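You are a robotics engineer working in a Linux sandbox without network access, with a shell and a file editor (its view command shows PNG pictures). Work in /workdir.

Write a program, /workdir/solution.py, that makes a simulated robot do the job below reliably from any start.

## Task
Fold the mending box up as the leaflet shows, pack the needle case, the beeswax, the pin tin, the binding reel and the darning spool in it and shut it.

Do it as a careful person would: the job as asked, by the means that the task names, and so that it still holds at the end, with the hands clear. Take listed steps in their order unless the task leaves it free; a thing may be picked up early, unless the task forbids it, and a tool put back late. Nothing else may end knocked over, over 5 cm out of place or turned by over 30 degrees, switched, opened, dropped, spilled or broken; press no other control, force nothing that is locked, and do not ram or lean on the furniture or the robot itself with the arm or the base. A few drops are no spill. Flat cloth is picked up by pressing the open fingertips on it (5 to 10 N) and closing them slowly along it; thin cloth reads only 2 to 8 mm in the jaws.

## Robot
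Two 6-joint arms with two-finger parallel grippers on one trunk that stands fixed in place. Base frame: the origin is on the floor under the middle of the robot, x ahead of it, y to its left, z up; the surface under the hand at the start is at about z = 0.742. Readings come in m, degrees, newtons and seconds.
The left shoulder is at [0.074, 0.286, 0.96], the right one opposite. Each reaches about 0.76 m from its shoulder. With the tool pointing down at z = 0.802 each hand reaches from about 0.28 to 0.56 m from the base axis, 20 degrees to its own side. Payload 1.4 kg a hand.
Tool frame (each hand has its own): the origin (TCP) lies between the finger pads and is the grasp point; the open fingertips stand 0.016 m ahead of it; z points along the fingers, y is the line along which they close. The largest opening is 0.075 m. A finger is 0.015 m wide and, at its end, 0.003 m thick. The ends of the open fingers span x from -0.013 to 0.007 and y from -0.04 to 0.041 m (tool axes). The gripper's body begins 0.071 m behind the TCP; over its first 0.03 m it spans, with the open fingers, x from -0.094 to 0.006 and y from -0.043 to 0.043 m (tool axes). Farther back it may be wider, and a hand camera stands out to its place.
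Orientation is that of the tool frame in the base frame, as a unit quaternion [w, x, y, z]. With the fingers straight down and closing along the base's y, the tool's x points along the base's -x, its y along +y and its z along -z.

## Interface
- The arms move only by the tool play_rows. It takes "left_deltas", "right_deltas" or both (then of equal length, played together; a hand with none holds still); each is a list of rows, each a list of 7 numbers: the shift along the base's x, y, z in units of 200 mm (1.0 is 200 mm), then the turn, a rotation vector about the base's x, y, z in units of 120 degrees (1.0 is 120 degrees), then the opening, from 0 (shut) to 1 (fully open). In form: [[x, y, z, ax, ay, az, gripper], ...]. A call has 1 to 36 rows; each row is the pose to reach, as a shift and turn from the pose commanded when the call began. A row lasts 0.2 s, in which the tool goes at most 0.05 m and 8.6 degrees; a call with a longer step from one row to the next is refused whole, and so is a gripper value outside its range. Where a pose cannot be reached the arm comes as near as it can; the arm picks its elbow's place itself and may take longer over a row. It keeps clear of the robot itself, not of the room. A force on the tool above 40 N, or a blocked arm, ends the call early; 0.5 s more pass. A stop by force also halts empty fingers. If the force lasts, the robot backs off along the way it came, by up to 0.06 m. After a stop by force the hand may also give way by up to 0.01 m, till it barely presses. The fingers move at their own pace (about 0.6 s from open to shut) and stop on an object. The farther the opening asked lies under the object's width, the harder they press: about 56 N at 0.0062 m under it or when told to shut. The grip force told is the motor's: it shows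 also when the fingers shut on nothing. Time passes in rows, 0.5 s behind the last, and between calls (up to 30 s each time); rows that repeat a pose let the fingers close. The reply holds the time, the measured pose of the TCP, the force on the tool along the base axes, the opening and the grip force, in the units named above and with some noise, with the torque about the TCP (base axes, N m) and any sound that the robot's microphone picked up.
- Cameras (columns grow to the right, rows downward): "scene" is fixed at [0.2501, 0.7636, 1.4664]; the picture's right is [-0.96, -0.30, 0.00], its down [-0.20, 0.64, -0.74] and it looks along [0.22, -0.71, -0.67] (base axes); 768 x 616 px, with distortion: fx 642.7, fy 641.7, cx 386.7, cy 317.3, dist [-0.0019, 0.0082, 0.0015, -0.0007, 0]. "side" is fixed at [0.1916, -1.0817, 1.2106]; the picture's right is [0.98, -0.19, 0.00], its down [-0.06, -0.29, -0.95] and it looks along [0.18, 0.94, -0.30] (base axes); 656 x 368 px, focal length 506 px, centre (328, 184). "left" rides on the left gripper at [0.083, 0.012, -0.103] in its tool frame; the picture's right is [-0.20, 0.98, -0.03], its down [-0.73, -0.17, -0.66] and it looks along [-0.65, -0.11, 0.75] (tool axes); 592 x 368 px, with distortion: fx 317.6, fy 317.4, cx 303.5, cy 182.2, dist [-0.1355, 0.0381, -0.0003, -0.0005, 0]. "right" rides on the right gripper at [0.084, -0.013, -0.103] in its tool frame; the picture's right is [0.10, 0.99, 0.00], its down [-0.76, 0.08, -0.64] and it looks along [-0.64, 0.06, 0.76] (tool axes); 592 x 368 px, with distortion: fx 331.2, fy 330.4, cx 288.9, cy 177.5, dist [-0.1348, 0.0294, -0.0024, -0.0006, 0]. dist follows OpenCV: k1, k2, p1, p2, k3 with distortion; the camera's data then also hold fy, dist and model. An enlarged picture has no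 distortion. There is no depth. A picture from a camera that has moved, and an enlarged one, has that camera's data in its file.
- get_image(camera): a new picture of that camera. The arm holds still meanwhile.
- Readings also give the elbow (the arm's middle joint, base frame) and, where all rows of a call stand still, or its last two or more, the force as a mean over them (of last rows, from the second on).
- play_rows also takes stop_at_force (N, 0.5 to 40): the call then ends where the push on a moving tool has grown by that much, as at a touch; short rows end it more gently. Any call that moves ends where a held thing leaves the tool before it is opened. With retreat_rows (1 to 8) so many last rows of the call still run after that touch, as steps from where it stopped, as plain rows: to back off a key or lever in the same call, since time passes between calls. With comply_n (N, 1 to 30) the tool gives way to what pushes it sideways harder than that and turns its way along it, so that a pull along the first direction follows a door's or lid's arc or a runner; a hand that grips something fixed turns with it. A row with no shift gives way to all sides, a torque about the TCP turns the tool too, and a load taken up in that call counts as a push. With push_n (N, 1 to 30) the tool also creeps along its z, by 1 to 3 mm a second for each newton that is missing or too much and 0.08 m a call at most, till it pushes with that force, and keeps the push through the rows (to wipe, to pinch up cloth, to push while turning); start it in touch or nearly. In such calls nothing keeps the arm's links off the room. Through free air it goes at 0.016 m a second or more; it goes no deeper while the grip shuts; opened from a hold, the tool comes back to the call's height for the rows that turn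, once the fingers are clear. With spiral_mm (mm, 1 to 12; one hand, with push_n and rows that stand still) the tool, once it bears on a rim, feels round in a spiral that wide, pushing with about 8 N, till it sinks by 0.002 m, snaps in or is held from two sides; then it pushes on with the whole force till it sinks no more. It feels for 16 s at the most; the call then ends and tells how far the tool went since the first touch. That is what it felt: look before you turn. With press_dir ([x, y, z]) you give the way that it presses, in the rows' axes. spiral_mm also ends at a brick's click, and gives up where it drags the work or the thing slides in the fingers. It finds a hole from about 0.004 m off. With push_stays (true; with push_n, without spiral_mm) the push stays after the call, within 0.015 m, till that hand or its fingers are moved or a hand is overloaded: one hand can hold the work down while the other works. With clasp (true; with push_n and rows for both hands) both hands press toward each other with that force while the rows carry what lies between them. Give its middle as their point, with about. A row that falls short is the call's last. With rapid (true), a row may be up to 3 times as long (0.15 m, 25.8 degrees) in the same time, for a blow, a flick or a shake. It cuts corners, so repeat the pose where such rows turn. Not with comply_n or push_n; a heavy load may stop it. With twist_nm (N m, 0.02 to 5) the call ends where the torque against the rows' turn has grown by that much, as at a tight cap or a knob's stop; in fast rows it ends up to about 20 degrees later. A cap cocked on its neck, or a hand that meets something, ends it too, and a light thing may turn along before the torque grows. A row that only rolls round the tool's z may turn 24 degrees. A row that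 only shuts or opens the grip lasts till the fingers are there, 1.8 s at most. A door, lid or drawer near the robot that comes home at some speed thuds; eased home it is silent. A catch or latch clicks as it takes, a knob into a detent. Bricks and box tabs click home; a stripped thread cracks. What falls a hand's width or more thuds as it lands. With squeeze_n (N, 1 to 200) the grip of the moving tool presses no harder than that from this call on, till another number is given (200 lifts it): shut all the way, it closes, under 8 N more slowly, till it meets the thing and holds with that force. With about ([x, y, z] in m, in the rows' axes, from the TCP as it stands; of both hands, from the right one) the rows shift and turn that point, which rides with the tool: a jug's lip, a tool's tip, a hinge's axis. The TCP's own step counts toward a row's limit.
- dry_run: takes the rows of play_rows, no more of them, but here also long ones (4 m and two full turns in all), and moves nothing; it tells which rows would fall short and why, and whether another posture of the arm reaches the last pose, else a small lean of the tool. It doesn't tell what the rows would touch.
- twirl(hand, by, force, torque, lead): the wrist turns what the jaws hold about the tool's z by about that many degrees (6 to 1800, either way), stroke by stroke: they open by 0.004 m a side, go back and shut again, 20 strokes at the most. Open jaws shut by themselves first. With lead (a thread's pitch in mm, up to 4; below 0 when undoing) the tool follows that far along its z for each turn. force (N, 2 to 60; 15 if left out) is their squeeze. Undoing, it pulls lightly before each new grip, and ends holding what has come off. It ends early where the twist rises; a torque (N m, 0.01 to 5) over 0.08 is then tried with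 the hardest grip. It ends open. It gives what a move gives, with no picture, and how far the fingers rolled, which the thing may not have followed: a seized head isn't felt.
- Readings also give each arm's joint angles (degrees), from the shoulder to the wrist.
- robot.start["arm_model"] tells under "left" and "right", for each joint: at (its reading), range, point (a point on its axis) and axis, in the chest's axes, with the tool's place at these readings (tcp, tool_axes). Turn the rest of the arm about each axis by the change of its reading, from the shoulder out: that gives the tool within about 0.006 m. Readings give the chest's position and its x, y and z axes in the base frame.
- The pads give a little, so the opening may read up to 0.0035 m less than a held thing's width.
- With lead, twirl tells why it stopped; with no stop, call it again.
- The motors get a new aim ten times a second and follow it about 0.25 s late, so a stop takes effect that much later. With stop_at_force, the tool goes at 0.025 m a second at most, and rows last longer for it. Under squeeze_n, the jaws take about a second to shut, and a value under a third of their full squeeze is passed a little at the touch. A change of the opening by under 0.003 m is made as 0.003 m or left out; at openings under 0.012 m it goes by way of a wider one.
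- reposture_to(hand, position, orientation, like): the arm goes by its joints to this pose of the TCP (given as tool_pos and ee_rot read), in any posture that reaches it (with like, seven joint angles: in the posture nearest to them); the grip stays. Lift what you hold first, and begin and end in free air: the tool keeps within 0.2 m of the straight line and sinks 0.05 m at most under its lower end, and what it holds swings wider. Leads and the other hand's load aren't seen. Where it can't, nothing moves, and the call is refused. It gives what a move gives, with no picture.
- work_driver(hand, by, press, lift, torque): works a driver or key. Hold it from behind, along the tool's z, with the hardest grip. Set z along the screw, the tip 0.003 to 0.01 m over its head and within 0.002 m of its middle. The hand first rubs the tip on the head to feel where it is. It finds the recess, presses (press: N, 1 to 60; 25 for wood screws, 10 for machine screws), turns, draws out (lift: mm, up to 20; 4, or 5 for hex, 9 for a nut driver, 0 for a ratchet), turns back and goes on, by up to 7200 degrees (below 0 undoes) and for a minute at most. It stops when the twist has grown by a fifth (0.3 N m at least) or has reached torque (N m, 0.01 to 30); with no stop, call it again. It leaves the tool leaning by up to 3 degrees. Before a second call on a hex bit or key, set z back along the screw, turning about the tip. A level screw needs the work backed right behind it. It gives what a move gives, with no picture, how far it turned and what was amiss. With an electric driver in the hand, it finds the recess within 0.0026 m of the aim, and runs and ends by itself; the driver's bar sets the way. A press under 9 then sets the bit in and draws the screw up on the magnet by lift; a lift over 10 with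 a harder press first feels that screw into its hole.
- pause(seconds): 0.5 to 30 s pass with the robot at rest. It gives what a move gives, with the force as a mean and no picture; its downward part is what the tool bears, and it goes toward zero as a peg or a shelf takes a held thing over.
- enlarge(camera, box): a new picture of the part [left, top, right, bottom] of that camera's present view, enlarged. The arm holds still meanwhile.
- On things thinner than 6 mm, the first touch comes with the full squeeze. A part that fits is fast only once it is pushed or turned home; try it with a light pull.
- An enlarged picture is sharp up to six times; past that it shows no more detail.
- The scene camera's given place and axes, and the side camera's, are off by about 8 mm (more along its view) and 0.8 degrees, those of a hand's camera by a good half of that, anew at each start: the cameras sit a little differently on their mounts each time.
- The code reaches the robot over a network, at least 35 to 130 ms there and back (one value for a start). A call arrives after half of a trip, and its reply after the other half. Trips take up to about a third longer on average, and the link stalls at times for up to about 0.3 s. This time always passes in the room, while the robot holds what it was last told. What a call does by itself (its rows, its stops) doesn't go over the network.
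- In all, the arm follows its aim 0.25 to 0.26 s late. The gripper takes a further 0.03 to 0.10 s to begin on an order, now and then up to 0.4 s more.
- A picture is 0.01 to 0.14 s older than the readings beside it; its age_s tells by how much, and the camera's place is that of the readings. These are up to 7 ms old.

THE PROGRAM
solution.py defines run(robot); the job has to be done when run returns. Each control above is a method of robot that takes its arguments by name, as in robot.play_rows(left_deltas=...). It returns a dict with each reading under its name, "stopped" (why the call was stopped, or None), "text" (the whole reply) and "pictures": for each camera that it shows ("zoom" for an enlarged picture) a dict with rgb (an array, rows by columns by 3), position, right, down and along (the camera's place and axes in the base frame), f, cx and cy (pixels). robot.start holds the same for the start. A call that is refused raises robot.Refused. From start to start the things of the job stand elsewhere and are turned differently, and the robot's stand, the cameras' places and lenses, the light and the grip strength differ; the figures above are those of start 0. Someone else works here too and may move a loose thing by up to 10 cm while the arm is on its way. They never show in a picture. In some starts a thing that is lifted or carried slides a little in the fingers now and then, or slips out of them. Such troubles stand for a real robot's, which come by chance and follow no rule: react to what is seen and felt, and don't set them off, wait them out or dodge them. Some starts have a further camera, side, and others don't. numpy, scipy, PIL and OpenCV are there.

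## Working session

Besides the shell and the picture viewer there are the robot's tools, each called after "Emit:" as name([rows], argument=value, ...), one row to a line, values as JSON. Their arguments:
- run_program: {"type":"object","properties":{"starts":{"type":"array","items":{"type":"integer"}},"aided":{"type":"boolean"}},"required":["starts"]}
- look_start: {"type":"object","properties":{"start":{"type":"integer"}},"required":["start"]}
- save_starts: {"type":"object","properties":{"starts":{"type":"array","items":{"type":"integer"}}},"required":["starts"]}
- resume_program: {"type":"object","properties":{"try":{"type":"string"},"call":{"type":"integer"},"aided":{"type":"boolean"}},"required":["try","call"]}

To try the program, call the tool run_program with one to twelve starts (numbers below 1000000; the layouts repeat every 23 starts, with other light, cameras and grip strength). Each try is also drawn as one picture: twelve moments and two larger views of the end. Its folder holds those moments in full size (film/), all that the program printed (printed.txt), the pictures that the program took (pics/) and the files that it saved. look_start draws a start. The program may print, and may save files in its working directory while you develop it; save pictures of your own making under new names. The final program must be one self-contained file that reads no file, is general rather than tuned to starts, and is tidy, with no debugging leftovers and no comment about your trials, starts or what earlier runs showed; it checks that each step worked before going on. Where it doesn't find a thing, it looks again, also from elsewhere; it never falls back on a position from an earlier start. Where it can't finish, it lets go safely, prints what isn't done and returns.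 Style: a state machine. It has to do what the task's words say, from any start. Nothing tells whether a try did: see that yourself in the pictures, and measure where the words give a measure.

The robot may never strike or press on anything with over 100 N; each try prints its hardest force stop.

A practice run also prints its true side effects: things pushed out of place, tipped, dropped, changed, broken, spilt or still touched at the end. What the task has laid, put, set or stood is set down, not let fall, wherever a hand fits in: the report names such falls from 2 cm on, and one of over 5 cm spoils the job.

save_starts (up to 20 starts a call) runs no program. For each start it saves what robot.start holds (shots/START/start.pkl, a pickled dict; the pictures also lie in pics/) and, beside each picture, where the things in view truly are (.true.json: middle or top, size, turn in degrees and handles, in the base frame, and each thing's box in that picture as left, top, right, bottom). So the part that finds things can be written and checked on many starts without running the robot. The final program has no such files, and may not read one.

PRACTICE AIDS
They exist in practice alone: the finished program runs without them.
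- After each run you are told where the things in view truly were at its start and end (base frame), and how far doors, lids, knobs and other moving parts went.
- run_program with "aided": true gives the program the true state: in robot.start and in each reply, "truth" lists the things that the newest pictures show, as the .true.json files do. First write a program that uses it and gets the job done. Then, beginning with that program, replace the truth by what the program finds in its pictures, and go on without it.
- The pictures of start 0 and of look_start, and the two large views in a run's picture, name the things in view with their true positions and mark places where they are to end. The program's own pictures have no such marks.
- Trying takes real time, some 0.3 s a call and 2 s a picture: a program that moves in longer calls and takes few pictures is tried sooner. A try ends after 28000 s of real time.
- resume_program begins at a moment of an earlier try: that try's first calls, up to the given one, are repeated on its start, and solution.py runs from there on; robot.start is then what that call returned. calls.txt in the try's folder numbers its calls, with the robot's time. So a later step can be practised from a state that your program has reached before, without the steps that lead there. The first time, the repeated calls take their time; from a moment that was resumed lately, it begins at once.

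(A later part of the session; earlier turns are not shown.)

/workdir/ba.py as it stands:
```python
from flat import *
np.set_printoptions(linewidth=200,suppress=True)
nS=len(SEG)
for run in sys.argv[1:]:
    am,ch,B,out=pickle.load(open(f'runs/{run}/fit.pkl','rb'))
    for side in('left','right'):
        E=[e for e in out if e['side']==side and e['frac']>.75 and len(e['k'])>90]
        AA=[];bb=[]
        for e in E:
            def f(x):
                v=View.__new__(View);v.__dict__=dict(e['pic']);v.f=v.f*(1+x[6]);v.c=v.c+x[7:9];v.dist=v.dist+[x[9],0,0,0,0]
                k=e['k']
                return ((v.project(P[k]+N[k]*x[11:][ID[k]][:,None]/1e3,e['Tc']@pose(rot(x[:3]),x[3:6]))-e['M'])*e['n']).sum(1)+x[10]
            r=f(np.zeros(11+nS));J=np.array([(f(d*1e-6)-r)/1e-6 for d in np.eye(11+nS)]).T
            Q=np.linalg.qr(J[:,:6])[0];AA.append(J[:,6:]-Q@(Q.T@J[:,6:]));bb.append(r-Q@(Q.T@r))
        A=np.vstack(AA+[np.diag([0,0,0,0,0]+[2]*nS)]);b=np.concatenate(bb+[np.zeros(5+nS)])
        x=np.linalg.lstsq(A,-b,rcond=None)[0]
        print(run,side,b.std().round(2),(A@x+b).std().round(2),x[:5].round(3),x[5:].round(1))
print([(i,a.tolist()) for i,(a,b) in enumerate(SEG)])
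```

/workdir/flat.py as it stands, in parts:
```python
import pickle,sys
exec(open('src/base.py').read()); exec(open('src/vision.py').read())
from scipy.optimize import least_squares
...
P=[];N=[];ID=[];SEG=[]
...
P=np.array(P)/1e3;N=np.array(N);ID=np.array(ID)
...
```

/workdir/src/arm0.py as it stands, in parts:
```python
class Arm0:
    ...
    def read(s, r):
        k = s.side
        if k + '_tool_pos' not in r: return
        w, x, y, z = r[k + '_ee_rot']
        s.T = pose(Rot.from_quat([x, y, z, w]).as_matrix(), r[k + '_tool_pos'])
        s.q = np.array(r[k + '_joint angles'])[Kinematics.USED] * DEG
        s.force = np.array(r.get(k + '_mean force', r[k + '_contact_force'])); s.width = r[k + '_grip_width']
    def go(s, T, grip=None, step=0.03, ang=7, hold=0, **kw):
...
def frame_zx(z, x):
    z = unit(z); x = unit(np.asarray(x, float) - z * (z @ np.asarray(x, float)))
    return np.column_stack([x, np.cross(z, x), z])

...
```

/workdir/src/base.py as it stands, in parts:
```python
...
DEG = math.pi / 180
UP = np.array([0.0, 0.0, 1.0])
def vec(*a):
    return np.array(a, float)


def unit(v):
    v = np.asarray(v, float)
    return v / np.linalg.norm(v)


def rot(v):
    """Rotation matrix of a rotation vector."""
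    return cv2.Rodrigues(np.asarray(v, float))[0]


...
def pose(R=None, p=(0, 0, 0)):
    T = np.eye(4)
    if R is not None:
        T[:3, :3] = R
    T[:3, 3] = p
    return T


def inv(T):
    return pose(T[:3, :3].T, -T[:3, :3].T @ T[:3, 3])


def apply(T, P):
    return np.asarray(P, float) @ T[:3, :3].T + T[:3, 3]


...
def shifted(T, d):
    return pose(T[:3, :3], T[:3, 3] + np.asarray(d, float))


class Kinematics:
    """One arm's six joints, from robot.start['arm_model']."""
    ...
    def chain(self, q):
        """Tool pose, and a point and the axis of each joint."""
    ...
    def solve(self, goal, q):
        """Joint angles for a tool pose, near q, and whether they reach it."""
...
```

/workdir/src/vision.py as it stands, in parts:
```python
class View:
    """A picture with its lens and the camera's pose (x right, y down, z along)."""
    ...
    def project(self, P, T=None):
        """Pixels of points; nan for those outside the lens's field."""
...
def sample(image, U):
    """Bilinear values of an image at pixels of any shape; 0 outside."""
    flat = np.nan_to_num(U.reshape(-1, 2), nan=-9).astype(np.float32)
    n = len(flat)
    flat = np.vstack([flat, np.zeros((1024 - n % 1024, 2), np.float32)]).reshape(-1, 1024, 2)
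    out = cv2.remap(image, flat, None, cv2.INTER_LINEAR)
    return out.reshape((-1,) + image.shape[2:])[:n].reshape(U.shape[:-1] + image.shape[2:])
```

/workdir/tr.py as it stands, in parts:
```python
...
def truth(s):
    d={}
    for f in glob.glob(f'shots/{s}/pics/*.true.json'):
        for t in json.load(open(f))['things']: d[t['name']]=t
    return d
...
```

```bash
cd /workdir && python3 - <<'E'
from flat import *
off=[.8,.77,.78,.13,-.12,.65,.2,-.23,-.55,-.75,-.5,.7,.62,-.08,-1,-.95,-1.1,-1.15,-1.05,-.1,-.7,.17,-.1,.1]
for i in range(len(SEG)):
    a,b=SEG[i];t=unit(b-a);n=vec(t[1],-t[0])
    print(i,((a+n*off[i])*1.0045).round(1),((b+n*off[i])*1.0045).round(1),end=' | ')
s=open('flat.py').read()
i=s.index('half=');j=s.index('P=[]')
s=s[:i]+"""half=[[(0,-168),(32.7,-168),(35.2,-171),(65.6,-171),(68.1,-168),(85.6,-168),(89.2,-126.5),(89.2,-119.8),(93.1,-119.8)],
[(94.8,-129.6),(122.9,-129.6),(133,-109.6),(133,-73.2)],[(134.9,-73.2),(134.9,73.2)],[(133.1,73.2),(133.1,103.3),(123.2,123.7),(95,123.7),(95,76)],[(91.8,77),(91.8,119.7)],
[(95.5,127.8),(101.4,131.9),(108.6,139.7),(115.8,150.6),(122.6,164.6),(122.6,243.2),(88.5,256.5)],[(83,263.7),(70.8,298.5),(0,298.5)],
[(32.2,-73),(32.2,-68.4),(68.6,-68.4),(68.6,-73),(32.2,-73)]]
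"""+s[j:]
open('flat.py','w').write(s)
E
export OMP_NUM_THREADS=1; (python3 flat.py 006_start0 006_start18 > /tmp/o2.txt &  python3 flat.py 006_start15 > /tmp/o1.txt; wait); echo; python3 ba.py 006_start15 | head -2;  python3 kfit.py 006_start15 006_start0
```

```text
0 [   0. -168.] [  32.8 -168. ] | 1 [  35.4 -170.9] [  65.9 -170.9] | 2 [  68.4 -167.9] [  85.6 -167.9] | 3 [  85.7 -167.2] [  89.2 -127.1] | 4 [  89.  -127.1] [  89.2 -120.3] | 5 [  95.2 -129.6] [ 123.  -129.6] | 6 [ 123.1 -129.1] [ 133.4 -109. ] | 7 [ 133.  -108.9] [133.  -73.5] | 8 [135.  -73.5] [135.   73.5] | 9 [133.1  73.5] [133.1 102.9] | 10 [133.4 102.6] [123.7 122.7] | 11 [124.2 123.7] [ 95.6 123.7] | 12 [ 95. 123.] [95.  76.3] | 13 [91.9 77.3] [ 91.9 120.2] | 14 [ 95.6 127.9] [101.6 132.1] | 15 [101.5 131.9] [108.7 139.8] | 16 [108.5 139.7] [115.8 150.6] | 17 [115.7 150.5] [122.6 164.6] | 18 [122.6 164.1] [122.6 242.9] | 19 [123.6 242.8] [ 88.9 256.4] | 20 [ 82.9 263.8] [ 70.9 298.1] | 21 [ 71.5 298.5] [  0.  298.5] | 22 [ 32.3 -68.3] [ 68.9 -68.3] | 23 [ 68.9 -72.7] [ 32.3 -72.7] | 
006_start15 left 0.21 0.16 [ 0.    -0.168  0.131 -0.     0.042] [ 0.2  0.2  0.3  0.1 -0.1  0.3  0.1 -0.  -0.  -0.2 -0.   0.2  0.   0.1 -0.4 -0.4 -0.4 -0.4 -0.2 -0.1 -0.3 -0.2 -0.1  0.2]
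006_start15 right 0.18 0.15 [ 0.    -0.222  0.02   0.    -0.043] [ 0.2  0.2  0.2  0.2 -0.1  0.3  0.1 -0.  -0.  -0.1 -0.   0.2  0.   0.1 -0.4 -0.4 -0.4 -0.3 -0.2 -0.1 -0.3 -0.2 -0.1  0.2]
006_start15 left 37 ikdiff [0.09 0.15 0.24 0.15 0.11 0.12]
   off px 1.38 tip [0.65 0.99 0.96] off [-0.98 -0.51  1.16 -0.37 -2.11 -3.86] k [ 0.  0.  0. -0.] bl [-0.  0.  0. -0.] cam [ 0.1  0.  -0.1] [ 4.1  0.3 -0.1]
   off+k px 1.12 tip [0.82 0.74 0.86] off [-0.98 -1.59  1.12 -0.52 -2.11 -3.72] k [0.05 0.09 0.48 0.37] bl [-0.  0.  0.  0.] cam [ 0.2  0.  -0.1] [ 4.1 -0.4  2.4]
   off+k+bl px 1.04 tip [0.75 0.68 0.79] off [-0.99 -0.13  0.11 -0.45 -2.13 -3.73] k [ 0.06  0.03  0.32 -0.41] bl [-1.44  1.18  0.11  0.19] cam [ 0.2  0.  -0.1] [ 4.  -0.2  2.3]
006_start15 right 38 ikdiff [0.09 0.34 0.75 0.38 0.15 0.17]
   off px 1.14 tip [0.74 0.85 0.95] off [-0.29  0.78 -0.45  1.43  0.97 -2.32] k [-0.  0.  0. -0.] bl [ 0. -0.  0. -0.] cam [ 0.1  0.  -0. ] [ 1.7 -4.6 -6.2]
   off+k px 0.99 tip [0.79 0.73 0.94] off [-0.31  0.09 -0.44  1.31  0.89 -2.34] k [ 0.02 -0.    0.61  0.71] bl [ 0. -0.  0.  0.] cam [ 0.3 -0.  -0.1] [ 1.6 -5.4 -2.6]
   off+k+bl px 0.95 tip [0.74 0.64 0.92] off [-0.3   0.04 -0.05  1.04  0.89 -2.37] k [ 0.01  0.02  0.39 -0.05] bl [ 0.46 -0.59  0.34  0.14] cam [ 0.2 -0.  -0.1] [ 1.7 -5.1 -3.5]
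006_start0 left 37 ikdiff [0.1  0.16 0.37 0.27 0.13 0.14]
   off px 1.57 tip [0.46 0.86 1.04] off [-0.78 -0.09  0.84  1.38 -0.27 -2.6 ] k [ 0.  0.  0. -0.] bl [-0.  0.  0. -0.] cam [-0.   0.3 -0. ] [ 8.8 -0.2 -8.7]
   off+k px 1.36 tip [0.38 1.05 1.04] off [-0.7  -0.47  0.42  1.79 -0.17 -2.36] k [ 0.03 -0.01  0.66 -0.09] bl [-0.  0.  0.  0.] cam [-0.1  0.2 -0.1] [ 8.9 -2.  -6. ]
   off+k+bl px 1.35 tip [0.35 1.05 1.  ] off [-0.72 -0.04  0.04  1.74 -0.2  -2.38] k [ 0.03 -0.01  0.52 -0.43] bl [-0.44  0.41  0.06  0.08] cam [-0.1  0.2 -0.1] [ 8.9 -1.8 -6.1]
006_start0 right 38 ikdiff [0.08 0.3  0.73 0.39 0.16 0.12]
   off px 1.57 tip [2.06 0.52 1.32] off [ 0.1   0.89 -0.21 -2.19 -0.55  0.13] k [ 0.  0. -0.  0.] bl [ 0. -0.  0.  0.] cam [-0.3  0.2  0.3] [-2.7  2.2 -8.4]
   off+k px 1.44 tip [1.87 0.71 1.15] off [ 0.1  -0.73  0.38 -2.33 -0.54  0.15] k [0.07 0.07 0.02 0.63] bl [-0.  0.  0.  0.] cam [-0.2  0.1  0.2] [-2.4  1.9 -7. ]
   off+k+bl px 1.43 tip [1.87 0.7  1.14] off [ 0.11 -0.05  0.03 -2.51 -0.53  0.12] k [ 0.06  0.07 -0.1   0.37] bl [-0.55  0.3   0.23  0.03] cam [-0.2  0.1  0.2] [-2.5  2.  -7.2]
```

```bash
cd /workdir && python3 - <<'E'
s=open('flat.py').read()
i=s.index('half=');j=s.index('P=[]')
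s=s[:i]+"""half=[[(0,-168.4),(32.7,-168.4),(35.2,-171.4),(65.6,-171.4),(68.1,-168.4),(85.8,-168.4),(89.3,-126.5),(89.2,-119.8),(93.1,-119.8)],
[(94.8,-130),(123,-130),(133,-109.8),(133,-73.2)],[(134.9,-73.2),(134.9,73.2)],[(133,73.2),(133,103.5),(123,124),(95,124),(95,76)],[(91.9,77),(91.9,119.7)],
[(95.3,128.3),(101.1,132.3),(108.2,140),(115.4,150.9),(122.3,164.9),(122.3,243),(88.5,256.2)],[(82.8,263.7),(70.6,298.4),(0,298.4)],
[(32.2,-73),(32.2,-68.4),(68.6,-68.4),(68.6,-72.8),(32.2,-72.8)]]
"""+s[j:]
open('flat.py','w').write(s)
E
export OMP_NUM_THREADS=1; (python3 flat.py 006_start0 006_start18 > /tmp/o2.txt &  python3 flat.py 006_start15 > /tmp/o1.txt; wait); python3 ba.py 006_start15 | head -2
cat > kfit2.py <<'E'
from flat import *
np.set_printoptions(linewidth=200,suppress=True)
def grav(kin,q):
    T,p,a=kin.chain(q)
    m=[(1,1.47,(p[1]+p[2])/2),(2,.98,(p[2]+p[3])/2),(3,.47,p[4]),(4,.40,p[5]),(5,.7,apply(T,[-.042,0,-.08]))]
    return np.array([sum(np.cross(c-p[j],-9.81*w*UP)@a[j] for k,w,c in m if k>=j) for j in range(6)])
for run in sys.argv[1:]:
    am,ch,B,out=pickle.load(open(f'runs/{run}/fit.pkl','rb'))
    for side in('left','right'):
        kin=Kinematics(am[side],vec(0,0,.96))
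        A=[e for e in out if e['side']==side]
        for a,b in zip([A[0]]+A,A):
            b['dir']=np.sign(b['q']-a['q']) if b['rep']==0 else vec(1,1,-1,1,1,1)*(-1 if b['rep']==1 else 1)
        E=[e for e in A if e['frac']>.85 and len(e['k'])>90]
        for e in E:
            e['g']=grav(kin,e['q']);e['ch']=kin.chain(e['q'])
            v=View.__new__(View);v.__dict__=e['pic'];e['v']=v
        X=E[0]['X']
        print(run,side,len(E),'fk-read',np.abs([e['ch'][0][:3,3]-e['T'][:3,3] for e in E]).max().round(4),'X var',np.std([e['X'][:3,3] for e in E],0).max().round(5))
        def cam(x,e):
            dq=x[:6]+x[6:12]*e['g']+x[12:18]*np.tanh(e['g']/.05)+x[28:34]*e['dir']+x[34:40]*(e['q']-kin.at)
            T=kin.chain(e['q']+dq)[0]@inv(e['ch'][0])@e['T']
            T=pose(rot(vec(x[40],x[41],0)))@shifted(T,-kin.point[0]);T=shifted(T,kin.point[0])
            return inv(B@pose(rot(UP*x[24]),x[25:28]))@T@X@pose(rot(x[18:21]),x[21:24])
        for name,ws in(('k',(1,1e5,1e5,1e5,1e5)),('k+bl',(1,1,1e5,1e5,1e5)),('k+dir',(1,1e5,1,1e5,1e5)),('k+gain',(1,1e5,1e5,1,1e5)),('all',(1,1,1,1,1))):
            def f(x):
                r=[((e['v'].project(P[e['k'][::3]],cam(x,e))-e['M'][::3])*e['n'][::3]).sum(1) for e in E]
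                return np.r_[np.concatenate(r),x[:6]*10,x[6:12]*ws[0],x[12:18]*ws[1]*vec(1e5,1e5,1e5,1,1,1),x[18:21]*100,x[21:24]*200,x[24]*100,x[25:28]*1000,x[28:34]*ws[2],x[34:40]*ws[3],x[40:]*ws[4]]
            s=least_squares(f,np.zeros(42),method='lm',max_nfev=300);x=s.x
            D=np.array([apply(cam(x,e)@inv(X),[0,0,.016])-apply(e['Tc']@inv(X),[0,0,.016]) for e in E])*1e3
            print('  ',name,'px',s.fun.std().round(2),'tip',D.std(0).round(2),'k',(x[7:12]/DEG).round(2),'bl',(x[15:18]/DEG).round(2),'dir',(x[28:34]/DEG).round(2),'gain',x[34:40].round(3),(x[40:]/DEG).round(2),(x[25:28]*1e3).round(1))
E
(python3 kfit2.py 006_start0 > /tmp/o4 & python3 kfit2.py 006_start15; wait; cat /tmp/o4)
```

```text
006_start15 left 0.17 0.16 [ 0.001 -0.23   0.452  0.     0.067] [-0.  -0.  -0.   0.  -0.1 -0.   0.   0.1  0.1 -0.   0.1 -0.  -0.   0.  -0.   0.   0.   0.   0.1  0.2 -0.1 -0.2 -0.1 -0.1]
006_start15 right 0.16 0.14 [ 0.001 -0.076  0.146  0.    -0.028] [-0.  -0.1 -0.1  0.1 -0.2 -0.  -0.   0.1  0.   0.   0.1 -0.1 -0.  -0.   0.1  0.1  0.   0.1  0.1  0.2 -0.1 -0.2 -0.1 -0.1]
006_start15 left 37 fk-read 0.0007 X var 0.00021
   k px 0.99 tip [0.85 0.77 0.78] k [0.08 0.06 0.42 0.52 5.45] bl [ 0.  0. -0.] dir [-0. -0.  0. -0.  0. -0.] gain [-0. -0. -0.  0.  0. -0.] [ 0. -0.] [-2.3 -4.5  1.7]
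   k+bl px 0.92 tip [0.8  0.72 0.69] k [ 0.09 -0.01  0.29 -0.1  -8.58] bl [0.09 0.13 0.76] dir [-0. -0.  0. -0.  0. -0.] gain [-0. -0. -0.  0. -0. -0.] [ 0. -0.] [-2.2 -4.5  2.5]
   k+dir px 0.93 tip [0.8  0.72 0.75] k [0.08 0.05 0.37 0.41 8.22] bl [0. 0. 0.] dir [-0.05 -0.05 -0.03 -0.02  0.   -0.04] gain [-0. -0. -0.  0.  0. -0.] [ 0. -0.] [-2.2 -4.4  2. ]
   k+gain px 0.96 tip [0.88 0.76 0.75] k [ 0.11 -0.05  0.78  0.67 -1.15] bl [ 0.  0. -0.] dir [-0. -0.  0. -0.  0. -0.] gain [-0.001 -0.005  0.001  0.008  0.002 -0.001] [ 0. -0.] [-2.1 -4.3  0.7]
   all px 0.61 tip [0.42 0.38 0.21] k [  0.04   0.09   0.24   0.2  -11.24] bl [0.1  0.13 1.06] dir [-0.07 -0.01 -0.   -0.   -0.   -0.03] gain [ 0.003  0.004  0.004  0.001 -0.002  0.   ] [ 0.08 -1.33] [-1.1 -2.2  0.4]
006_start15 right 38 fk-read 0.0007 X var 0.00018
   k px 0.95 tip [0.67 0.58 0.79] k [ 0.05 -0.03  0.47  0.43 13.19] bl [0. 0. 0.] dir [-0. -0.  0. -0.  0. -0.] gain [-0.  0. -0.  0.  0.  0.] [-0. -0.] [ 2.9 -3.1  3.2]
   k+bl px 0.92 tip [0.63 0.56 0.76] k [ 0.03 -0.01  0.34 -0.01  0.32] bl [0.34 0.08 0.64] dir [-0. -0. -0. -0. -0. -0.] gain [-0.  0. -0.  0.  0.  0.] [-0. -0.] [ 2.8 -3.   2. ]
   k+dir px 0.87 tip [0.64 0.57 0.79] k [ 0.05 -0.07  0.36  0.14 14.74] bl [0. 0. 0.] dir [-0.02 -0.06 -0.07 -0.07 -0.03 -0.01] gain [-0.  0. -0.  0.  0.  0.] [-0. -0.] [ 2.6 -2.8  3. ]
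   k+gain px 0.87 tip [0.6  0.63 0.89] k [-0.14  0.16  0.58  1.73  2.03] bl [0. 0. 0.] dir [-0. -0.  0. -0. -0. -0.] gain [-0.004  0.022  0.006  0.008  0.015  0.   ] [-0. -0.] [ 2.2 -2.4  0.8]
   all px 0.57 tip [0.52 0.44 0.55] k [-0.04  0.07  0.57  1.68  0.31] bl [0.24 0.12 0.08] dir [-0.01 -0.06 -0.06 -0.04 -0.02 -0.03] gain [ 0.001  0.013  0.008  0.009  0.018 -0.   ] [-0.11 -0.92] [ 2.4 -2.5 -2.7]
006_start0 left 36 fk-read 0.0007 X var 0.00017
   k px 0.85 tip [0.49 0.82 0.77] k [ 0.11 -0.08  0.53  0.23  6.79] bl [0. 0. 0.] dir [-0. -0.  0.  0.  0. -0.] gain [-0. -0. -0.  0. -0. -0.] [ 0. -0.] [-12.1  -0.5   3.8]
   k+bl px 0.83 tip [0.51 0.81 0.72] k [ 0.11 -0.08  0.4  -0.08 -0.91] bl [0.06 0.06 0.52] dir [-0.  0.  0.  0.  0. -0.] gain [-0. -0. -0.  0. -0. -0.] [ 0. -0.] [-12.2  -0.5   3.6]
   k+dir px 0.76 tip [0.41 0.74 0.73] k [ 0.09 -0.04  0.48  0.14  4.29] bl [0. 0. 0.] dir [-0.11 -0.    0.02  0.01 -0.03 -0.02] gain [-0. -0. -0.  0. -0. -0.] [ 0. -0.] [-11.1  -0.5   3. ]
   k+gain px 0.83 tip [0.47 0.82 0.68] k [ 0.16 -0.11  0.57 -0.01 -1.38] bl [ 0.  0. -0.] dir [-0. -0.  0.  0.  0. -0.] gain [-0.006 -0.011  0.001  0.003 -0.     0.   ] [ 0. -0.] [-9.9 -0.5  3.2]
   all px 0.52 tip [0.3  0.56 0.22] k [ 0.08  0.03  0.16 -1.42  0.64] bl [0.08 0.06 0.68] dir [-0.09 -0.    0.01  0.01 -0.02 -0.03] gain [ 0.002 -0.006 -0.    -0.008 -0.024 -0.   ] [-0.01 -1.18] [-8.1 -0.4  2.1]
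006_start0 right 38 fk-read 0.0011 X var 0.00024
   k px 1.39 tip [1.98 0.89 2.16] k [ 0.08  0.04  0.16  0.66 -5.52] bl [ 0. -0. -0.] dir [-0. -0.  0. -0.  0. -0.] gain [ 0. -0.  0. -0.  0.  0.] [-0. -0.] [1.3 4.3 3.6]
   k+bl px 1.39 tip [1.98 0.89 2.16] k [0.08 0.04 0.14 0.69 1.23] bl [ 0.06 -0.01 -0.36] dir [-0. -0.  0. -0.  0. -0.] gain [ 0. -0.  0. -0.  0.  0.] [-0. -0.] [1.3 4.3 3.3]
   k+dir px 1.29 tip [1.98 0.83 2.09] k [ 0.06  0.09  0.21  0.74 -8.54] bl [ 0.  0. -0.] dir [-0.06  0.01  0.03 -0.04 -0.04 -0.05] gain [ 0. -0.  0. -0.  0.  0.] [-0. -0.] [1.5 5.  2.4]
   k+gain px 1.36 tip [1.95 0.91 2.15] k [ 0.16 -0.01  0.02  3.07  3.9 ] bl [ 0. -0.  0.] dir [-0. -0.  0. -0.  0. -0.] gain [ 0.002 -0.009 -0.001 -0.003  0.03   0.   ] [-0. -0.] [1.2 3.7 5.3]
   all px 0.95 tip [1.8  0.78 1.91] k [ 0.11 -0.05  0.28  4.05  4.28] bl [-0.01  0.01  0.16] dir [-0.08 -0.03 -0.01 -0.03 -0.05 -0.01] gain [ 0.009 -0.005 -0.    -0.001  0.039 -0.   ] [ 0.35 -1.6 ] [1.7 5.5 2.6]
```

```bash
cd /workdir && cat > kfit3.py <<'E'
from flat import *
np.set_printoptions(linewidth=220,suppress=True)
def feats(kin,e,q):
    T,p,a=kin.chain(q)
    m=[(1,1.47,(p[1]+p[2])/2),(2,.98,(p[2]+p[3])/2),(3,.47,p[4]),(4,.40,p[5]),(5,.7,apply(T,[-.042,0,-.08]))]
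    F={}
    tw=lambda w,pt:np.r_[w,np.cross(pt,w)]*DEG
    tr=lambda v:np.r_[0,0,0,v]*1e-3
    for j in range(6):
        M=sum(np.cross(c-p[j],-9.81*w*UP) for k,w,c in m if k>=j);g=M@a[j]
        F[f'off{j}']=tw(a[j],p[j]);F[f'dir{j}']=tw(a[j],p[j])*e['dir'][j];F[f'gain{j}']=tw(a[j],p[j])*(q[j]-kin.at[j])
        F[f'flex{j}']=tw(M-g*a[j],p[j])
        if 0<j<5:F[f'k{j}']=tw(a[j],p[j])*g
        if j>2:F[f'bl{j}']=tw(a[j],p[j])*np.tanh(g/(.05 if j<5 else .005))
        F[f'sin{j}']=tw(a[j],p[j])*np.sin(2*q[j]);F[f'cos{j}']=tw(a[j],p[j])*np.cos(2*q[j])
        if j<5:F[f'len{j}']=tr(unit(p[j+1]-p[j]));F[f'twist{j}']=tw(unit(p[j+1]-p[j]) if j in(1,2) else np.cross(a[j],a[j+1]),p[j+1])
        F[f'ax{j}']=tr(a[j])
    C=T@e['X']
    for i,n in enumerate('xyz'):
        d=np.eye(3)[i];F['bt'+n]=tr(d);F['ct'+n]=tr(T[:3,i]);F['cr'+n]=tw(T[:3,i],C[:3,3])
        if i<2:F['br'+n]=tw(d,kin.point[0])
    return F
def ex(x): return pose(rot(x[:3]),x[3:])
for run in sys.argv[1:]:
    am,ch,B,out=pickle.load(open(f'runs/{run}/fit.pkl','rb'))
    for side in('left','right'):
        kin=Kinematics(am[side],vec(0,0,.96))
        A=[e for e in out if e['side']==side]
        for a,b in zip([A[0]]+A,A):
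            b['dir']=np.sign(b['q']-a['q']) if b['rep']==0 else vec(1,1,-1,1,1,1)*(-1 if b['rep']==1 else 1)
        E=[e for e in A if e['frac']>.9 and len(e['k'])>90]
        X=E[0]['X']
        for e in E:
            e['ch']=kin.chain(e['q']);v=View.__new__(View);v.__dict__=e['pic'];e['v']=v
        def cam(x,e): return shifted(kin.chain(e['q']+x[:6])[0]@inv(e['ch'][0])@e['T']@e['X']@ex(x[6:12]),x[12:15])
        rr=lambda T,e:((e['v'].project(P[e['k'][::3]],inv(B)@T)-e['M'][::3])*e['n'][::3]).sum(1)
        s=least_squares(lambda x:np.r_[np.concatenate([rr(cam(x,e),e) for e in E]),x*100],np.zeros(15),loss='cauchy',f_scale=2)
        er=np.array([np.abs(rr(cam(s.x,e),e)).mean() for e in E]);print(run,side,len(E),'drop',[e['i'] for e,r in zip(E,er) if r>3],(s.x[:9]/DEG).round(1),(s.x[9:]*1e3).round(1))
        E=[e for e,r in zip(E,er) if r<3]
        AA=[];bb=[]
        for e in E:
            T=cam(s.x,e);r=rr(T,e);J=np.array([(rr(ex(d*1e-6)@T,e)-r)/1e-6 for d in np.eye(6)]).T
            F=feats(kin,e,e['q']+s.x[:6]);names=list(F);AA.append(J@np.array(list(F.values())).T);bb.append(r)
        AA=np.vstack(AA);bb=np.concatenate(bb)
        sel=[i for i,n in enumerate(names) if n[:2] in('of','bt','ct','cr')];n0=len(sel)
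        def fit(sel):
            M=AA[:,sel];x=np.linalg.solve(M.T@M+np.eye(len(sel))*.3,-M.T@bb);return (M@x+bb).std(),x
        tr=[fit(sel)[0].round(2)]
        for it in range(9):
            i=min((i for i in range(len(names)) if i not in sel),key=lambda i:fit(sel+[i])[0]);sel.append(i);tr.append(fit(sel)[0].round(2))
        x=fit(sel)[1]
        print('   ',tr[0],' '.join(f'{names[i]}={v:.2f}({t})' for i,v,t in zip(sel[n0:],x[n0:],tr[1:])))
E
python3 kfit3.py 006_start15 006_start0 006_start18
```

```text
006_start15 left 37 drop [] [-0.2 -0.5  1.3 -0.4 -2.1 -3.8  0.   0.1 -0.1] [ 4.  -0.  -1.1  7.1  2.9 -0.9]
    1.23 bry=-1.46(0.99) bl3=0.14(0.82) dir0=-0.06(0.72) bl4=0.08(0.65) len3=-3.33(0.62) dir5=-0.07(0.6) sin4=0.28(0.59) len1=0.89(0.58) gain0=0.10(0.57)
006_start15 right 38 drop [] [-0.2  0.5 -0.3  1.6  1.  -1.8  0.3  0.4 -0.5] [-0.1 -3.4 -6.8  3.8  2.7 -2.2]
    1.02 bry=-0.91(0.85) k3=0.62(0.78) bl4=0.17(0.72) gain3=0.44(0.69) dir1=-0.03(0.65) sin2=-0.20(0.63) flex0=0.06(0.61) twist1=-0.17(0.6) ax2=1.41(0.58)
006_start0 left 36 drop [] [ 0.3  0.2  0.9  1.3 -0.2 -2.2 -0.3  0.1  0.4] [  9.1  -0.2 -10.1  13.8   1.9  -0.1]
    1.11 bry=-1.21(0.8) k3=0.45(0.66) dir0=-0.09(0.56) flex3=0.41(0.52) bl3=0.07(0.49) flex0=0.03(0.48) bl4=0.05(0.48) dir1=-0.02(0.47) dir4=-0.02(0.46)
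006_start0 right 37 drop [] [-0.9  1.1 -0.3 -2.3 -0.6  0.2 -0.5  0.1  0.3] [ -2.8   0.7  -6.9 -11.6   0.7   1.8]
    1.48 bry=-1.55(1.12) dir0=-0.06(1.01) len1=0.68(0.95) twist1=0.41(0.9) flex5=2.35(0.87) flex0=0.05(0.83) twist0=0.23(0.82) twist4=0.29(0.81) sin5=0.14(0.8)
006_start18 left 35 drop [17, 18, 19, 20, 21, 22, 24, 24, 24, 25, 26, 27, 29] [ 0.1 -0.   0.6 -0.1 -1.   1.2 -0.4  0.3 -0. ] [-1.7  0.9 -8.8  5.5  5.5 -1.3]
    1.0 sin0=-0.31(0.85) dir0=-0.09(0.72) bl3=0.08(0.66) bry=-1.32(0.6) len1=2.22(0.56) flex5=1.50(0.53) cos0=-0.42(0.48) sin1=0.32(0.47) twist4=-0.25(0.45)
006_start18 right 35 drop [8, 25] [-4.7  1.4 -0.3  2.4 -1.5 -0.  -0.2 -0.2  1.3] [ -2.4  -2.2  -6.5 -12.   34.    2.3]
    1.37 bry=-1.28(1.08) len3=-2.10(0.95) dir0=-0.05(0.9) len1=2.08(0.83) sin0=-0.66(0.78) bl3=0.08(0.76) cos2=0.11(0.74) k3=0.36(0.72) flex2=0.47(0.71)
```

```bash
cd /workdir
cat > src/e.py <<'E'

import pickle
def run(robot):
    rng = np.random.default_rng(0)
    A = Arm0(robot, 'left')
    T0 = pose(frame_zx([.3,-.2,-1],[-1,0,0]), (0.42, 0.2, 0.80))
    A.go(T0, 0)
    log = []; d = np.zeros(3); w = np.zeros(3)
    for i in range(150):
        if i < 60:
            d = d + vec(0, .5, .7) * 1e-3 * (1 if (i // 15) % 2 else -1); hold = 0; step=.03
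        else:
            d = d * .9 + rng.normal(size=3) * rng.choice([.001, .003, .008]); w = w * .9 + rng.normal(size=3) * DEG * rng.choice([0, 1]); hold = 0; step = rng.choice([.002, .03])
            d[2] = max(d[2], -.02)
        A.go(pose(rot(w) @ T0[:3, :3], T0[:3, 3] + d), hold=hold, step=step)
        T1 = A.T
        if i % 10 == 0: A.read(robot.pause(seconds=2))
        log.append((A.cmd, T1, A.T, A.q, A.force, step))
    pickle.dump((robot.start['arm_model'], log), open('fr.pkl', 'wb'))
E
cat src/base.py src/arm0.py src/e.py > solution.py
```

```text
(no output)
```

Emit:
run_program(starts=[15], aided=true)

```text
start 15: the program ran to its end; ended at 199 s after 166 calls; force stops 0; side effects: none; picture: runs/007_start15/film.png
truly, at the start (base frame, m): mending box middle [0.429, 0.131, 0.738], turned -84.0 degrees; needle case middle [0.561, -0.161, 0.755], turned -140.0 degrees; mending box inside top [0.431, 0.131, 0.74], turned -84.0 degrees; beeswax middle [0.521, -0.253, 0.755], turned -96.0 degrees; pin tin middle [0.437, -0.237, 0.756], turned -166.0 degrees; binding reel middle [0.414, -0.116, 0.756], turned 93.0 degrees; darning spool middle [0.47, -0.139, 0.76], turned 156.0 degrees; notions board middle [0.486, -0.185, 0.741], turned 50.0 degrees; mending box inner wall middle [0.282, 0.115, 0.738], turned to 0.0 degrees (shut 90.0, open 0.0); mending box wall top middle [0.307, 0.117, 0.738], turned to -0.0 degrees (shut 90.0, open 0.0); mending box front wall middle [0.331, 0.12, 0.738], turned to -0.0 degrees (shut 90.0, open 0.0); mending box right front ear middle [0.342, 0.008, 0.738], turned to -0.0 degrees (shut 90.0, open 0.0); mending box left front ear middle [0.317, 0.232, 0.738], turned to -0.0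 degrees (shut 90.0, open 0.0); mending box right side middle [0.442, 0.019, 0.738], turned to 0.0 degrees (shut 90.0, open 0.0); mending box left side middle [0.416, 0.244, 0.738], turned to 0.0 degrees (shut 90.0, open 0.0); mending box back wall middle [0.527, 0.142, 0.738], turned to -0.0 degrees (shut 90.0, open 0.0)
truly, at the end (base frame, m): mending box middle [0.429, 0.131, 0.738], turned -84.0 degrees; needle case middle [0.561, -0.161, 0.755], turned -140.0 degrees; mending box inside top [0.431, 0.131, 0.74], turned -84.0 degrees; beeswax middle [0.521, -0.253, 0.755], turned -96.0 degrees; pin tin middle [0.437, -0.237, 0.756], turned -166.0 degrees; binding reel middle [0.414, -0.116, 0.756], turned 93.0 degrees; darning spool middle [0.47, -0.139, 0.76], turned 156.0 degrees; mending box left side middle [0.416, 0.244, 0.738], turned to 0.0 degrees (shut 90.0, open 0.0); mending box left back ear middle [0.513, 0.254, 0.738], turned to 0.0 degrees (shut 90.0, open 0.0); mending box back wall middle [0.527, 0.142, 0.738], turned to -0.0 degrees (shut 90.0, open 0.0); mending box left front ear middle [0.317, 0.232, 0.738], turned to -0.0 degrees (shut 90.0, open 0.0); mending box front wall middle [0.331, 0.12, 0.738], turned to -0.0 degrees (shut 90.0, open 0.0); mending box wall top middle [0.307, 0.117, 0.738], turned to -0.0 degrees (shut 90.0, open 0.0); mending box inner wall middle [0.282, 0.115, 0.738], turned to 0.0 degrees (shut 90.0, open 0.0); mending box right side middle [0.442, 0.019, 0.738], turned to 0.0 degrees (shut 90.0, open 0.0); mending box left lid wing middle [0.61, 0.255, 0.738], turned to 0.0 degrees (shut 90.0, open 0.0)
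truly, parts that move: mending box inner wall turns from 90 (shut) to 0 (open) degrees: 0 at the start, 0 to 0 on the way, 0 at the end; mending box wall top turns from 90 (shut) to 0 (open) degrees: -0 at the start, -0 to -0 on the way, -0 at the end; mending box front wall turns from 90 (shut) to 0 (open) degrees: -0 at the start, -0 to -0 on the way, -0 at the end; mending box right front ear turns from 90 (shut) to 0 (open) degrees: -0 at the start, -0 to -0 on the way, -0 at the end; mending box left front ear turns from 90 (shut) to 0 (open) degrees: -0 at the start, -0 to -0 on the way, -0 at the end; mending box right side turns from 90 (shut) to 0 (open) degrees: 0 at the start, 0 to 0 on the way, 0 at the end; mending box left side turns from 90 (shut) to 0 (open) degrees: 0 at the start, 0 to 0 on the way, 0 at the end; mending box back wall turns from 90 (shut) to 0 (open) degrees: -0 at the start, -0 to -0 on the way, -0 at the end
```

```bash
cd /workdir; cat > plot.py <<'E'
import numpy as np,cv2
COL=[(200,0,0),(0,0,220),(0,150,0),(0,150,200),(160,0,160),(0,0,0)]
def panel(series,w=500,h=300,title='',line=True):
    im=np.full((h,w,3),255,'u1');X=np.concatenate([s[0] for s in series]);Y=np.concatenate([s[1] for s in series])
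    x0,x1,y0,y1=X.min(),X.max()+1e-9,Y.min(),Y.max()+1e-9
    f=lambda x,y:(int(40+(x-x0)/(x1-x0)*(w-50)),int(h-20-(y-y0)/(y1-y0)*(h-40)))
    cv2.line(im,f(x0,0),f(x1,0),(200,200,200));cv2.line(im,f(0,y0),f(0,y1),(200,200,200))
    for s,c in zip(series,COL*9):
        p=[f(*a) for a in zip(*s)]
        if line:cv2.polylines(im,[np.array(p)],False,c,1,cv2.LINE_AA)
        for a in p:cv2.circle(im,a,2,c,-1)
    for t,p in((f'{y1:.2f}',(0,24)),(f'{y0:.2f}',(0,h-22)),(f'{x0:.2f}',(40,h-4)),(f'{x1:.2f}',(w-60,h-4)),(title,(w//2,12))):cv2.putText(im,t,p,0,.4,(0,0,0))
    return im
def grid(ims,cols,f='pics/m.png'):
    ims=ims+[ims[0]*0]*(-len(ims)%cols);cv2.imwrite(f,np.vstack([np.hstack(ims[i:i+cols]) for i in range(0,len(ims),cols)]))
E
python3 - <<'E'
import pickle,glob
from plot import *
exec(open('src/base.py').read())
am,log=pickle.load(open(glob.glob('runs/007*/fr.pkl')[0],'rb'))
k=Kinematics(am['left'],vec(0,0,.96))
qc=np.array([k.solve(l[0],l[3])[0] for l in log])/DEG;qr=np.array([k.solve(l[1],l[3])[0] for l in log])/DEG
print([( (l[2]-l[1])[:3,3]*1e3).round(1).tolist() for l in log[::10]])
slow=np.array([l[5]<.01 for l in log])[1:]
ims=[]
for j in range(6):
    x=(qc[1:]-qr[:-1])[:,j];y=(qc-qr)[1:,j]
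    ims.append(panel([(x[slow],y[slow]),(x[~slow],y[~slow])],title=f'j{j} err after vs before',line=False))
for i in range(3):
    ims.append(panel([(np.arange(60),np.array([l[a][i,3] for l in log[:60]])*1e3) for a in(0,1)],title='xyz'[i]))
grid(ims,3)
E
```

```text
[[0.1, 0.3, 0.0], [0.0, 0.1, 0.0], [0.0, 0.0, 0.0], [0.0, 0.1, 0.1], [0.0, 0.0, 0.1], [0.0, 0.0, -0.1], [0.0, 0.0, 0.0], [0.0, -0.2, 0.1], [-0.1, 0.0, -0.1], [-0.1, 0.1, 0.0], [-0.4, 0.3, -0.5], [0.0, 0.1, 0.1], [-0.1, -0.1, -0.1], [-1.0, -0.7, -0.7], [0.0, 0.0, 0.1]]
```

View /workdir/pics/m.png

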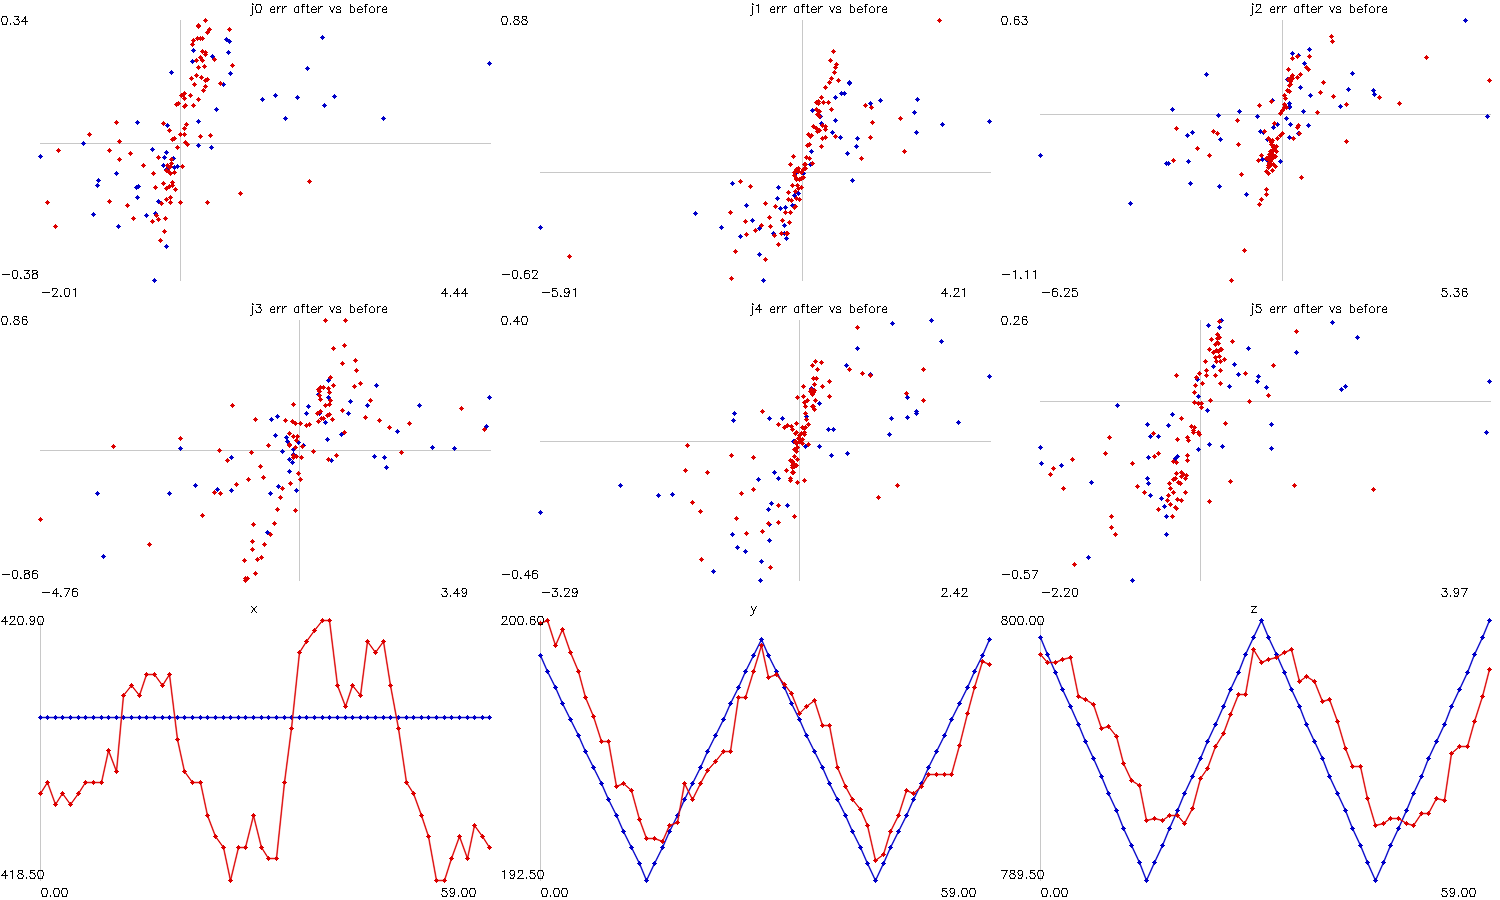

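Emit:
save_starts(starts=[23,25,28,29,30,32,39,43,44,45,46,48,52,53])

```text
shots/23: start.pkl, pics/000_scene.true.json, pics/000_right.true.json, pics/000_left.true.json, pics/000_side.true.json
shots/25: start.pkl, pics/000_scene.true.json, pics/000_right.true.json, pics/000_left.true.json, pics/000_side.true.json
shots/28: start.pkl, pics/000_scene.true.json, pics/000_right.true.json, pics/000_left.true.json, pics/000_side.true.json
shots/29: start.pkl, pics/000_scene.true.json, pics/000_right.true.json, pics/000_left.true.json, pics/000_side.true.json
shots/30: start.pkl, pics/000_scene.true.json, pics/000_right.true.json, pics/000_left.true.json, pics/000_side.true.json
shots/32: start.pkl, pics/000_scene.true.json, pics/000_right.true.json, pics/000_left.true.json, pics/000_side.true.json
shots/39: start.pkl, pics/000_scene.true.json, pics/000_right.true.json, pics/000_left.true.json, pics/000_side.true.json
shots/43: start.pkl, pics/000_scene.true.json, pics/000_right.true.json, pics/000_left.true.json, pics/000_side.true.json
shots/44: start.pkl, pics/000_scene.true.json, pics/000_right.true.json, pics/000_left.true.json, pics/000_side.true.json
shots/45: start.pkl, pics/000_scene.true.json, pics/000_right.true.json, pics/000_left.true.json, pics/000_side.true.json
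shots/46: start.pkl, pics/000_scene.true.json, pics/000_right.true.json, pics/000_left.true.json, pics/000_side.true.json
shots/48: start.pkl, pics/000_scene.true.json, pics/000_right.true.json, pics/000_left.true.json, pics/000_side.true.json
shots/52: start.pkl, pics/000_scene.true.json, pics/000_right.true.json, pics/000_left.true.json, pics/000_side.true.json
shots/53: start.pkl, pics/000_scene.true.json, pics/000_right.true.json, pics/000_left.true.json, pics/000_side.true.json
```

```bash
cd /workdir && python3 - <<'E'
from tr import *
for s in [0,23,46,2,25,48,6,29,52,7,30,53,28,32,39,43,44,45]:
    d=truth(s); b=d['mending box']; st=pickle.load(open(f'shots/{s}/start.pkl','rb'))
    print(s,b['centre'],b['size'],b['yaw'],d['pin tin']['centre'],d['pin tin']['size'],st['pictures']['scene']['position'],list(st['pictures']))
E
```

```text
0 [0.393, 0.149, 0.744] [0.183, 0.153, 0.003] -24.0 [0.549, -0.106, 0.761] [0.04, 0.04, 0.02] [0.2501 0.7636 1.4664] ['scene', 'right', 'left', 'side']
23 [0.393, 0.149, 0.744] [0.183, 0.153, 0.003] -24.0 [0.549, -0.106, 0.761] [0.04, 0.04, 0.02] [0.9774 0.5071 1.4627] ['scene', 'right', 'left', 'side']
46 [0.393, 0.149, 0.744] [0.183, 0.153, 0.003] -24.0 [0.549, -0.106, 0.761] [0.04, 0.04, 0.02] [0.0112 0.7143 1.3913] ['scene', 'right', 'left', 'side']
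2 [0.414, 0.161, 0.747] [0.183, 0.153, 0.003] -82.0 [0.568, -0.206, 0.764] [0.038, 0.038, 0.02] [ 0.2144 -0.8792  1.8976] ['scene', 'right', 'left', 'side']
25 [0.414, 0.161, 0.747] [0.183, 0.153, 0.003] -82.0 [0.568, -0.206, 0.764] [0.038, 0.038, 0.02] [ 0.3383 -0.912   1.8965] ['scene', 'right', 'left', 'side']
48 [0.414, 0.161, 0.747] [0.183, 0.153, 0.003] -82.0 [0.568, -0.206, 0.764] [0.038, 0.038, 0.02] [0.3108 0.5954 1.6636] ['scene', 'right', 'left', 'side']
6 [0.344, 0.243, 0.74] [0.183, 0.153, 0.003] -102.0 [0.487, -0.129, 0.758] [0.038, 0.038, 0.021] [ 0.276  -0.5758  1.3451] ['scene', 'right', 'left', 'side']
29 [0.344, 0.243, 0.74] [0.183, 0.153, 0.003] -102.0 [0.487, -0.129, 0.758] [0.038, 0.038, 0.021] [0.3042 0.7669 1.3773] ['scene', 'right', 'left', 'side']
52 [0.344, 0.243, 0.74] [0.183, 0.153, 0.003] -102.0 [0.487, -0.129, 0.758] [0.038, 0.038, 0.021] [ 0.5618 -0.6952  1.5932] ['scene', 'right', 'left', 'side']
7 [0.267, 0.282, 0.731] [0.183, 0.153, 0.003] -81.0 [0.454, 0.056, 0.749] [0.039, 0.039, 0.02] [0.9845 0.5899 1.4642] ['scene', 'right', 'left', 'side']
30 [0.267, 0.282, 0.731] [0.183, 0.153, 0.003] -81.0 [0.454, 0.056, 0.749] [0.039, 0.039, 0.02] [0.9136 0.3466 1.5302] ['scene', 'right', 'left', 'side']
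53 [0.267, 0.282, 0.731] [0.183, 0.153, 0.003] -81.0 [0.454, 0.056, 0.749] [0.039, 0.039, 0.02] [ 0.9871 -0.4564  1.4757] ['scene', 'right', 'left', 'side']
28 [0.474, 0.218, 0.745] [0.183, 0.153, 0.003] 27.0 [0.614, -0.088, 0.763] [0.037, 0.037, 0.02] [ 0.6275 -0.6871  1.5043] ['scene', 'right', 'left', 'side']
32 [0.411, 0.292, 0.735] [0.183, 0.153, 0.003] 23.0 [0.515, -0.092, 0.752] [0.04, 0.04, 0.02] [-0.2288  1.0417  1.5735] ['scene', 'right', 'left', 'side']
39 [0.405, 0.317, 0.732] [0.183, 0.153, 0.003] 12.0 [0.328, -0.003, 0.75] [0.039, 0.039, 0.021] [ 0.4074 -0.5377  1.6655] ['scene', 'right', 'left', 'side']
43 [0.35, 0.143, 0.74] [0.183, 0.153, 0.003] -74.0 [0.448, -0.064, 0.758] [0.037, 0.037, 0.021] [-0.4232 -1.0031  2.0734] ['scene', 'right', 'left', 'side']
44 [0.307, 0.326, 0.74] [0.183, 0.153, 0.003] -86.0 [0.404, -0.001, 0.758] [0.038, 0.038, 0.022] [ 0.2108 -0.5149  1.6928] ['scene', 'right', 'left', 'side']
45 [0.345, 0.325, 0.742] [0.183, 0.153, 0.003] -40.0 [0.484, -0.066, 0.76] [0.036, 0.036, 0.02] [0.212  1.3139 1.5294] ['scene', 'right', 'left', 'side']
```

```bash
cd /workdir && python3 - <<'E'
import pickle
from tr import truth
exec(open('src/base.py').read()); exec(open('src/vision.py').read())
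from plot import grid
ims=[]
for s in range(23):
    st=pickle.load(open(f'shots/{ {2:48,6:52,20:20,21:44,22:22}.get(s,s)}/start.pkl','rb'));v=View(st['pictures']['scene']);b=truth(s)['mending box']
    Y,X=np.meshgrid(np.arange(.7,-.45,-.0035),np.arange(.95,0,-.0035))
    im=sample(v.rgb,v.project(np.stack([X,Y,X*0+b['centre'][2]],-1)))[...,::-1].copy()
    px=lambda x,y:(int((.7-y)/.0035),int((.95-x)/.0035))
    for x in(.2,.4,.6,.8):cv2.line(im,px(x,.7),px(x,-.45),(255,255,0),1)
    for y in(0,.2,.4):cv2.line(im,px(0,y),px(.95,y),(255,255,0) if y else (0,0,255),1)
    for y in(.3,-.3):cv2.circle(im,px(.06,y),5,(0,255,0),-1)
    cv2.putText(im,str(s),(5,20),0,.7,(0,255,255),2);ims.append(im)
grid(ims,6)
E
```

```text
(no output)
```

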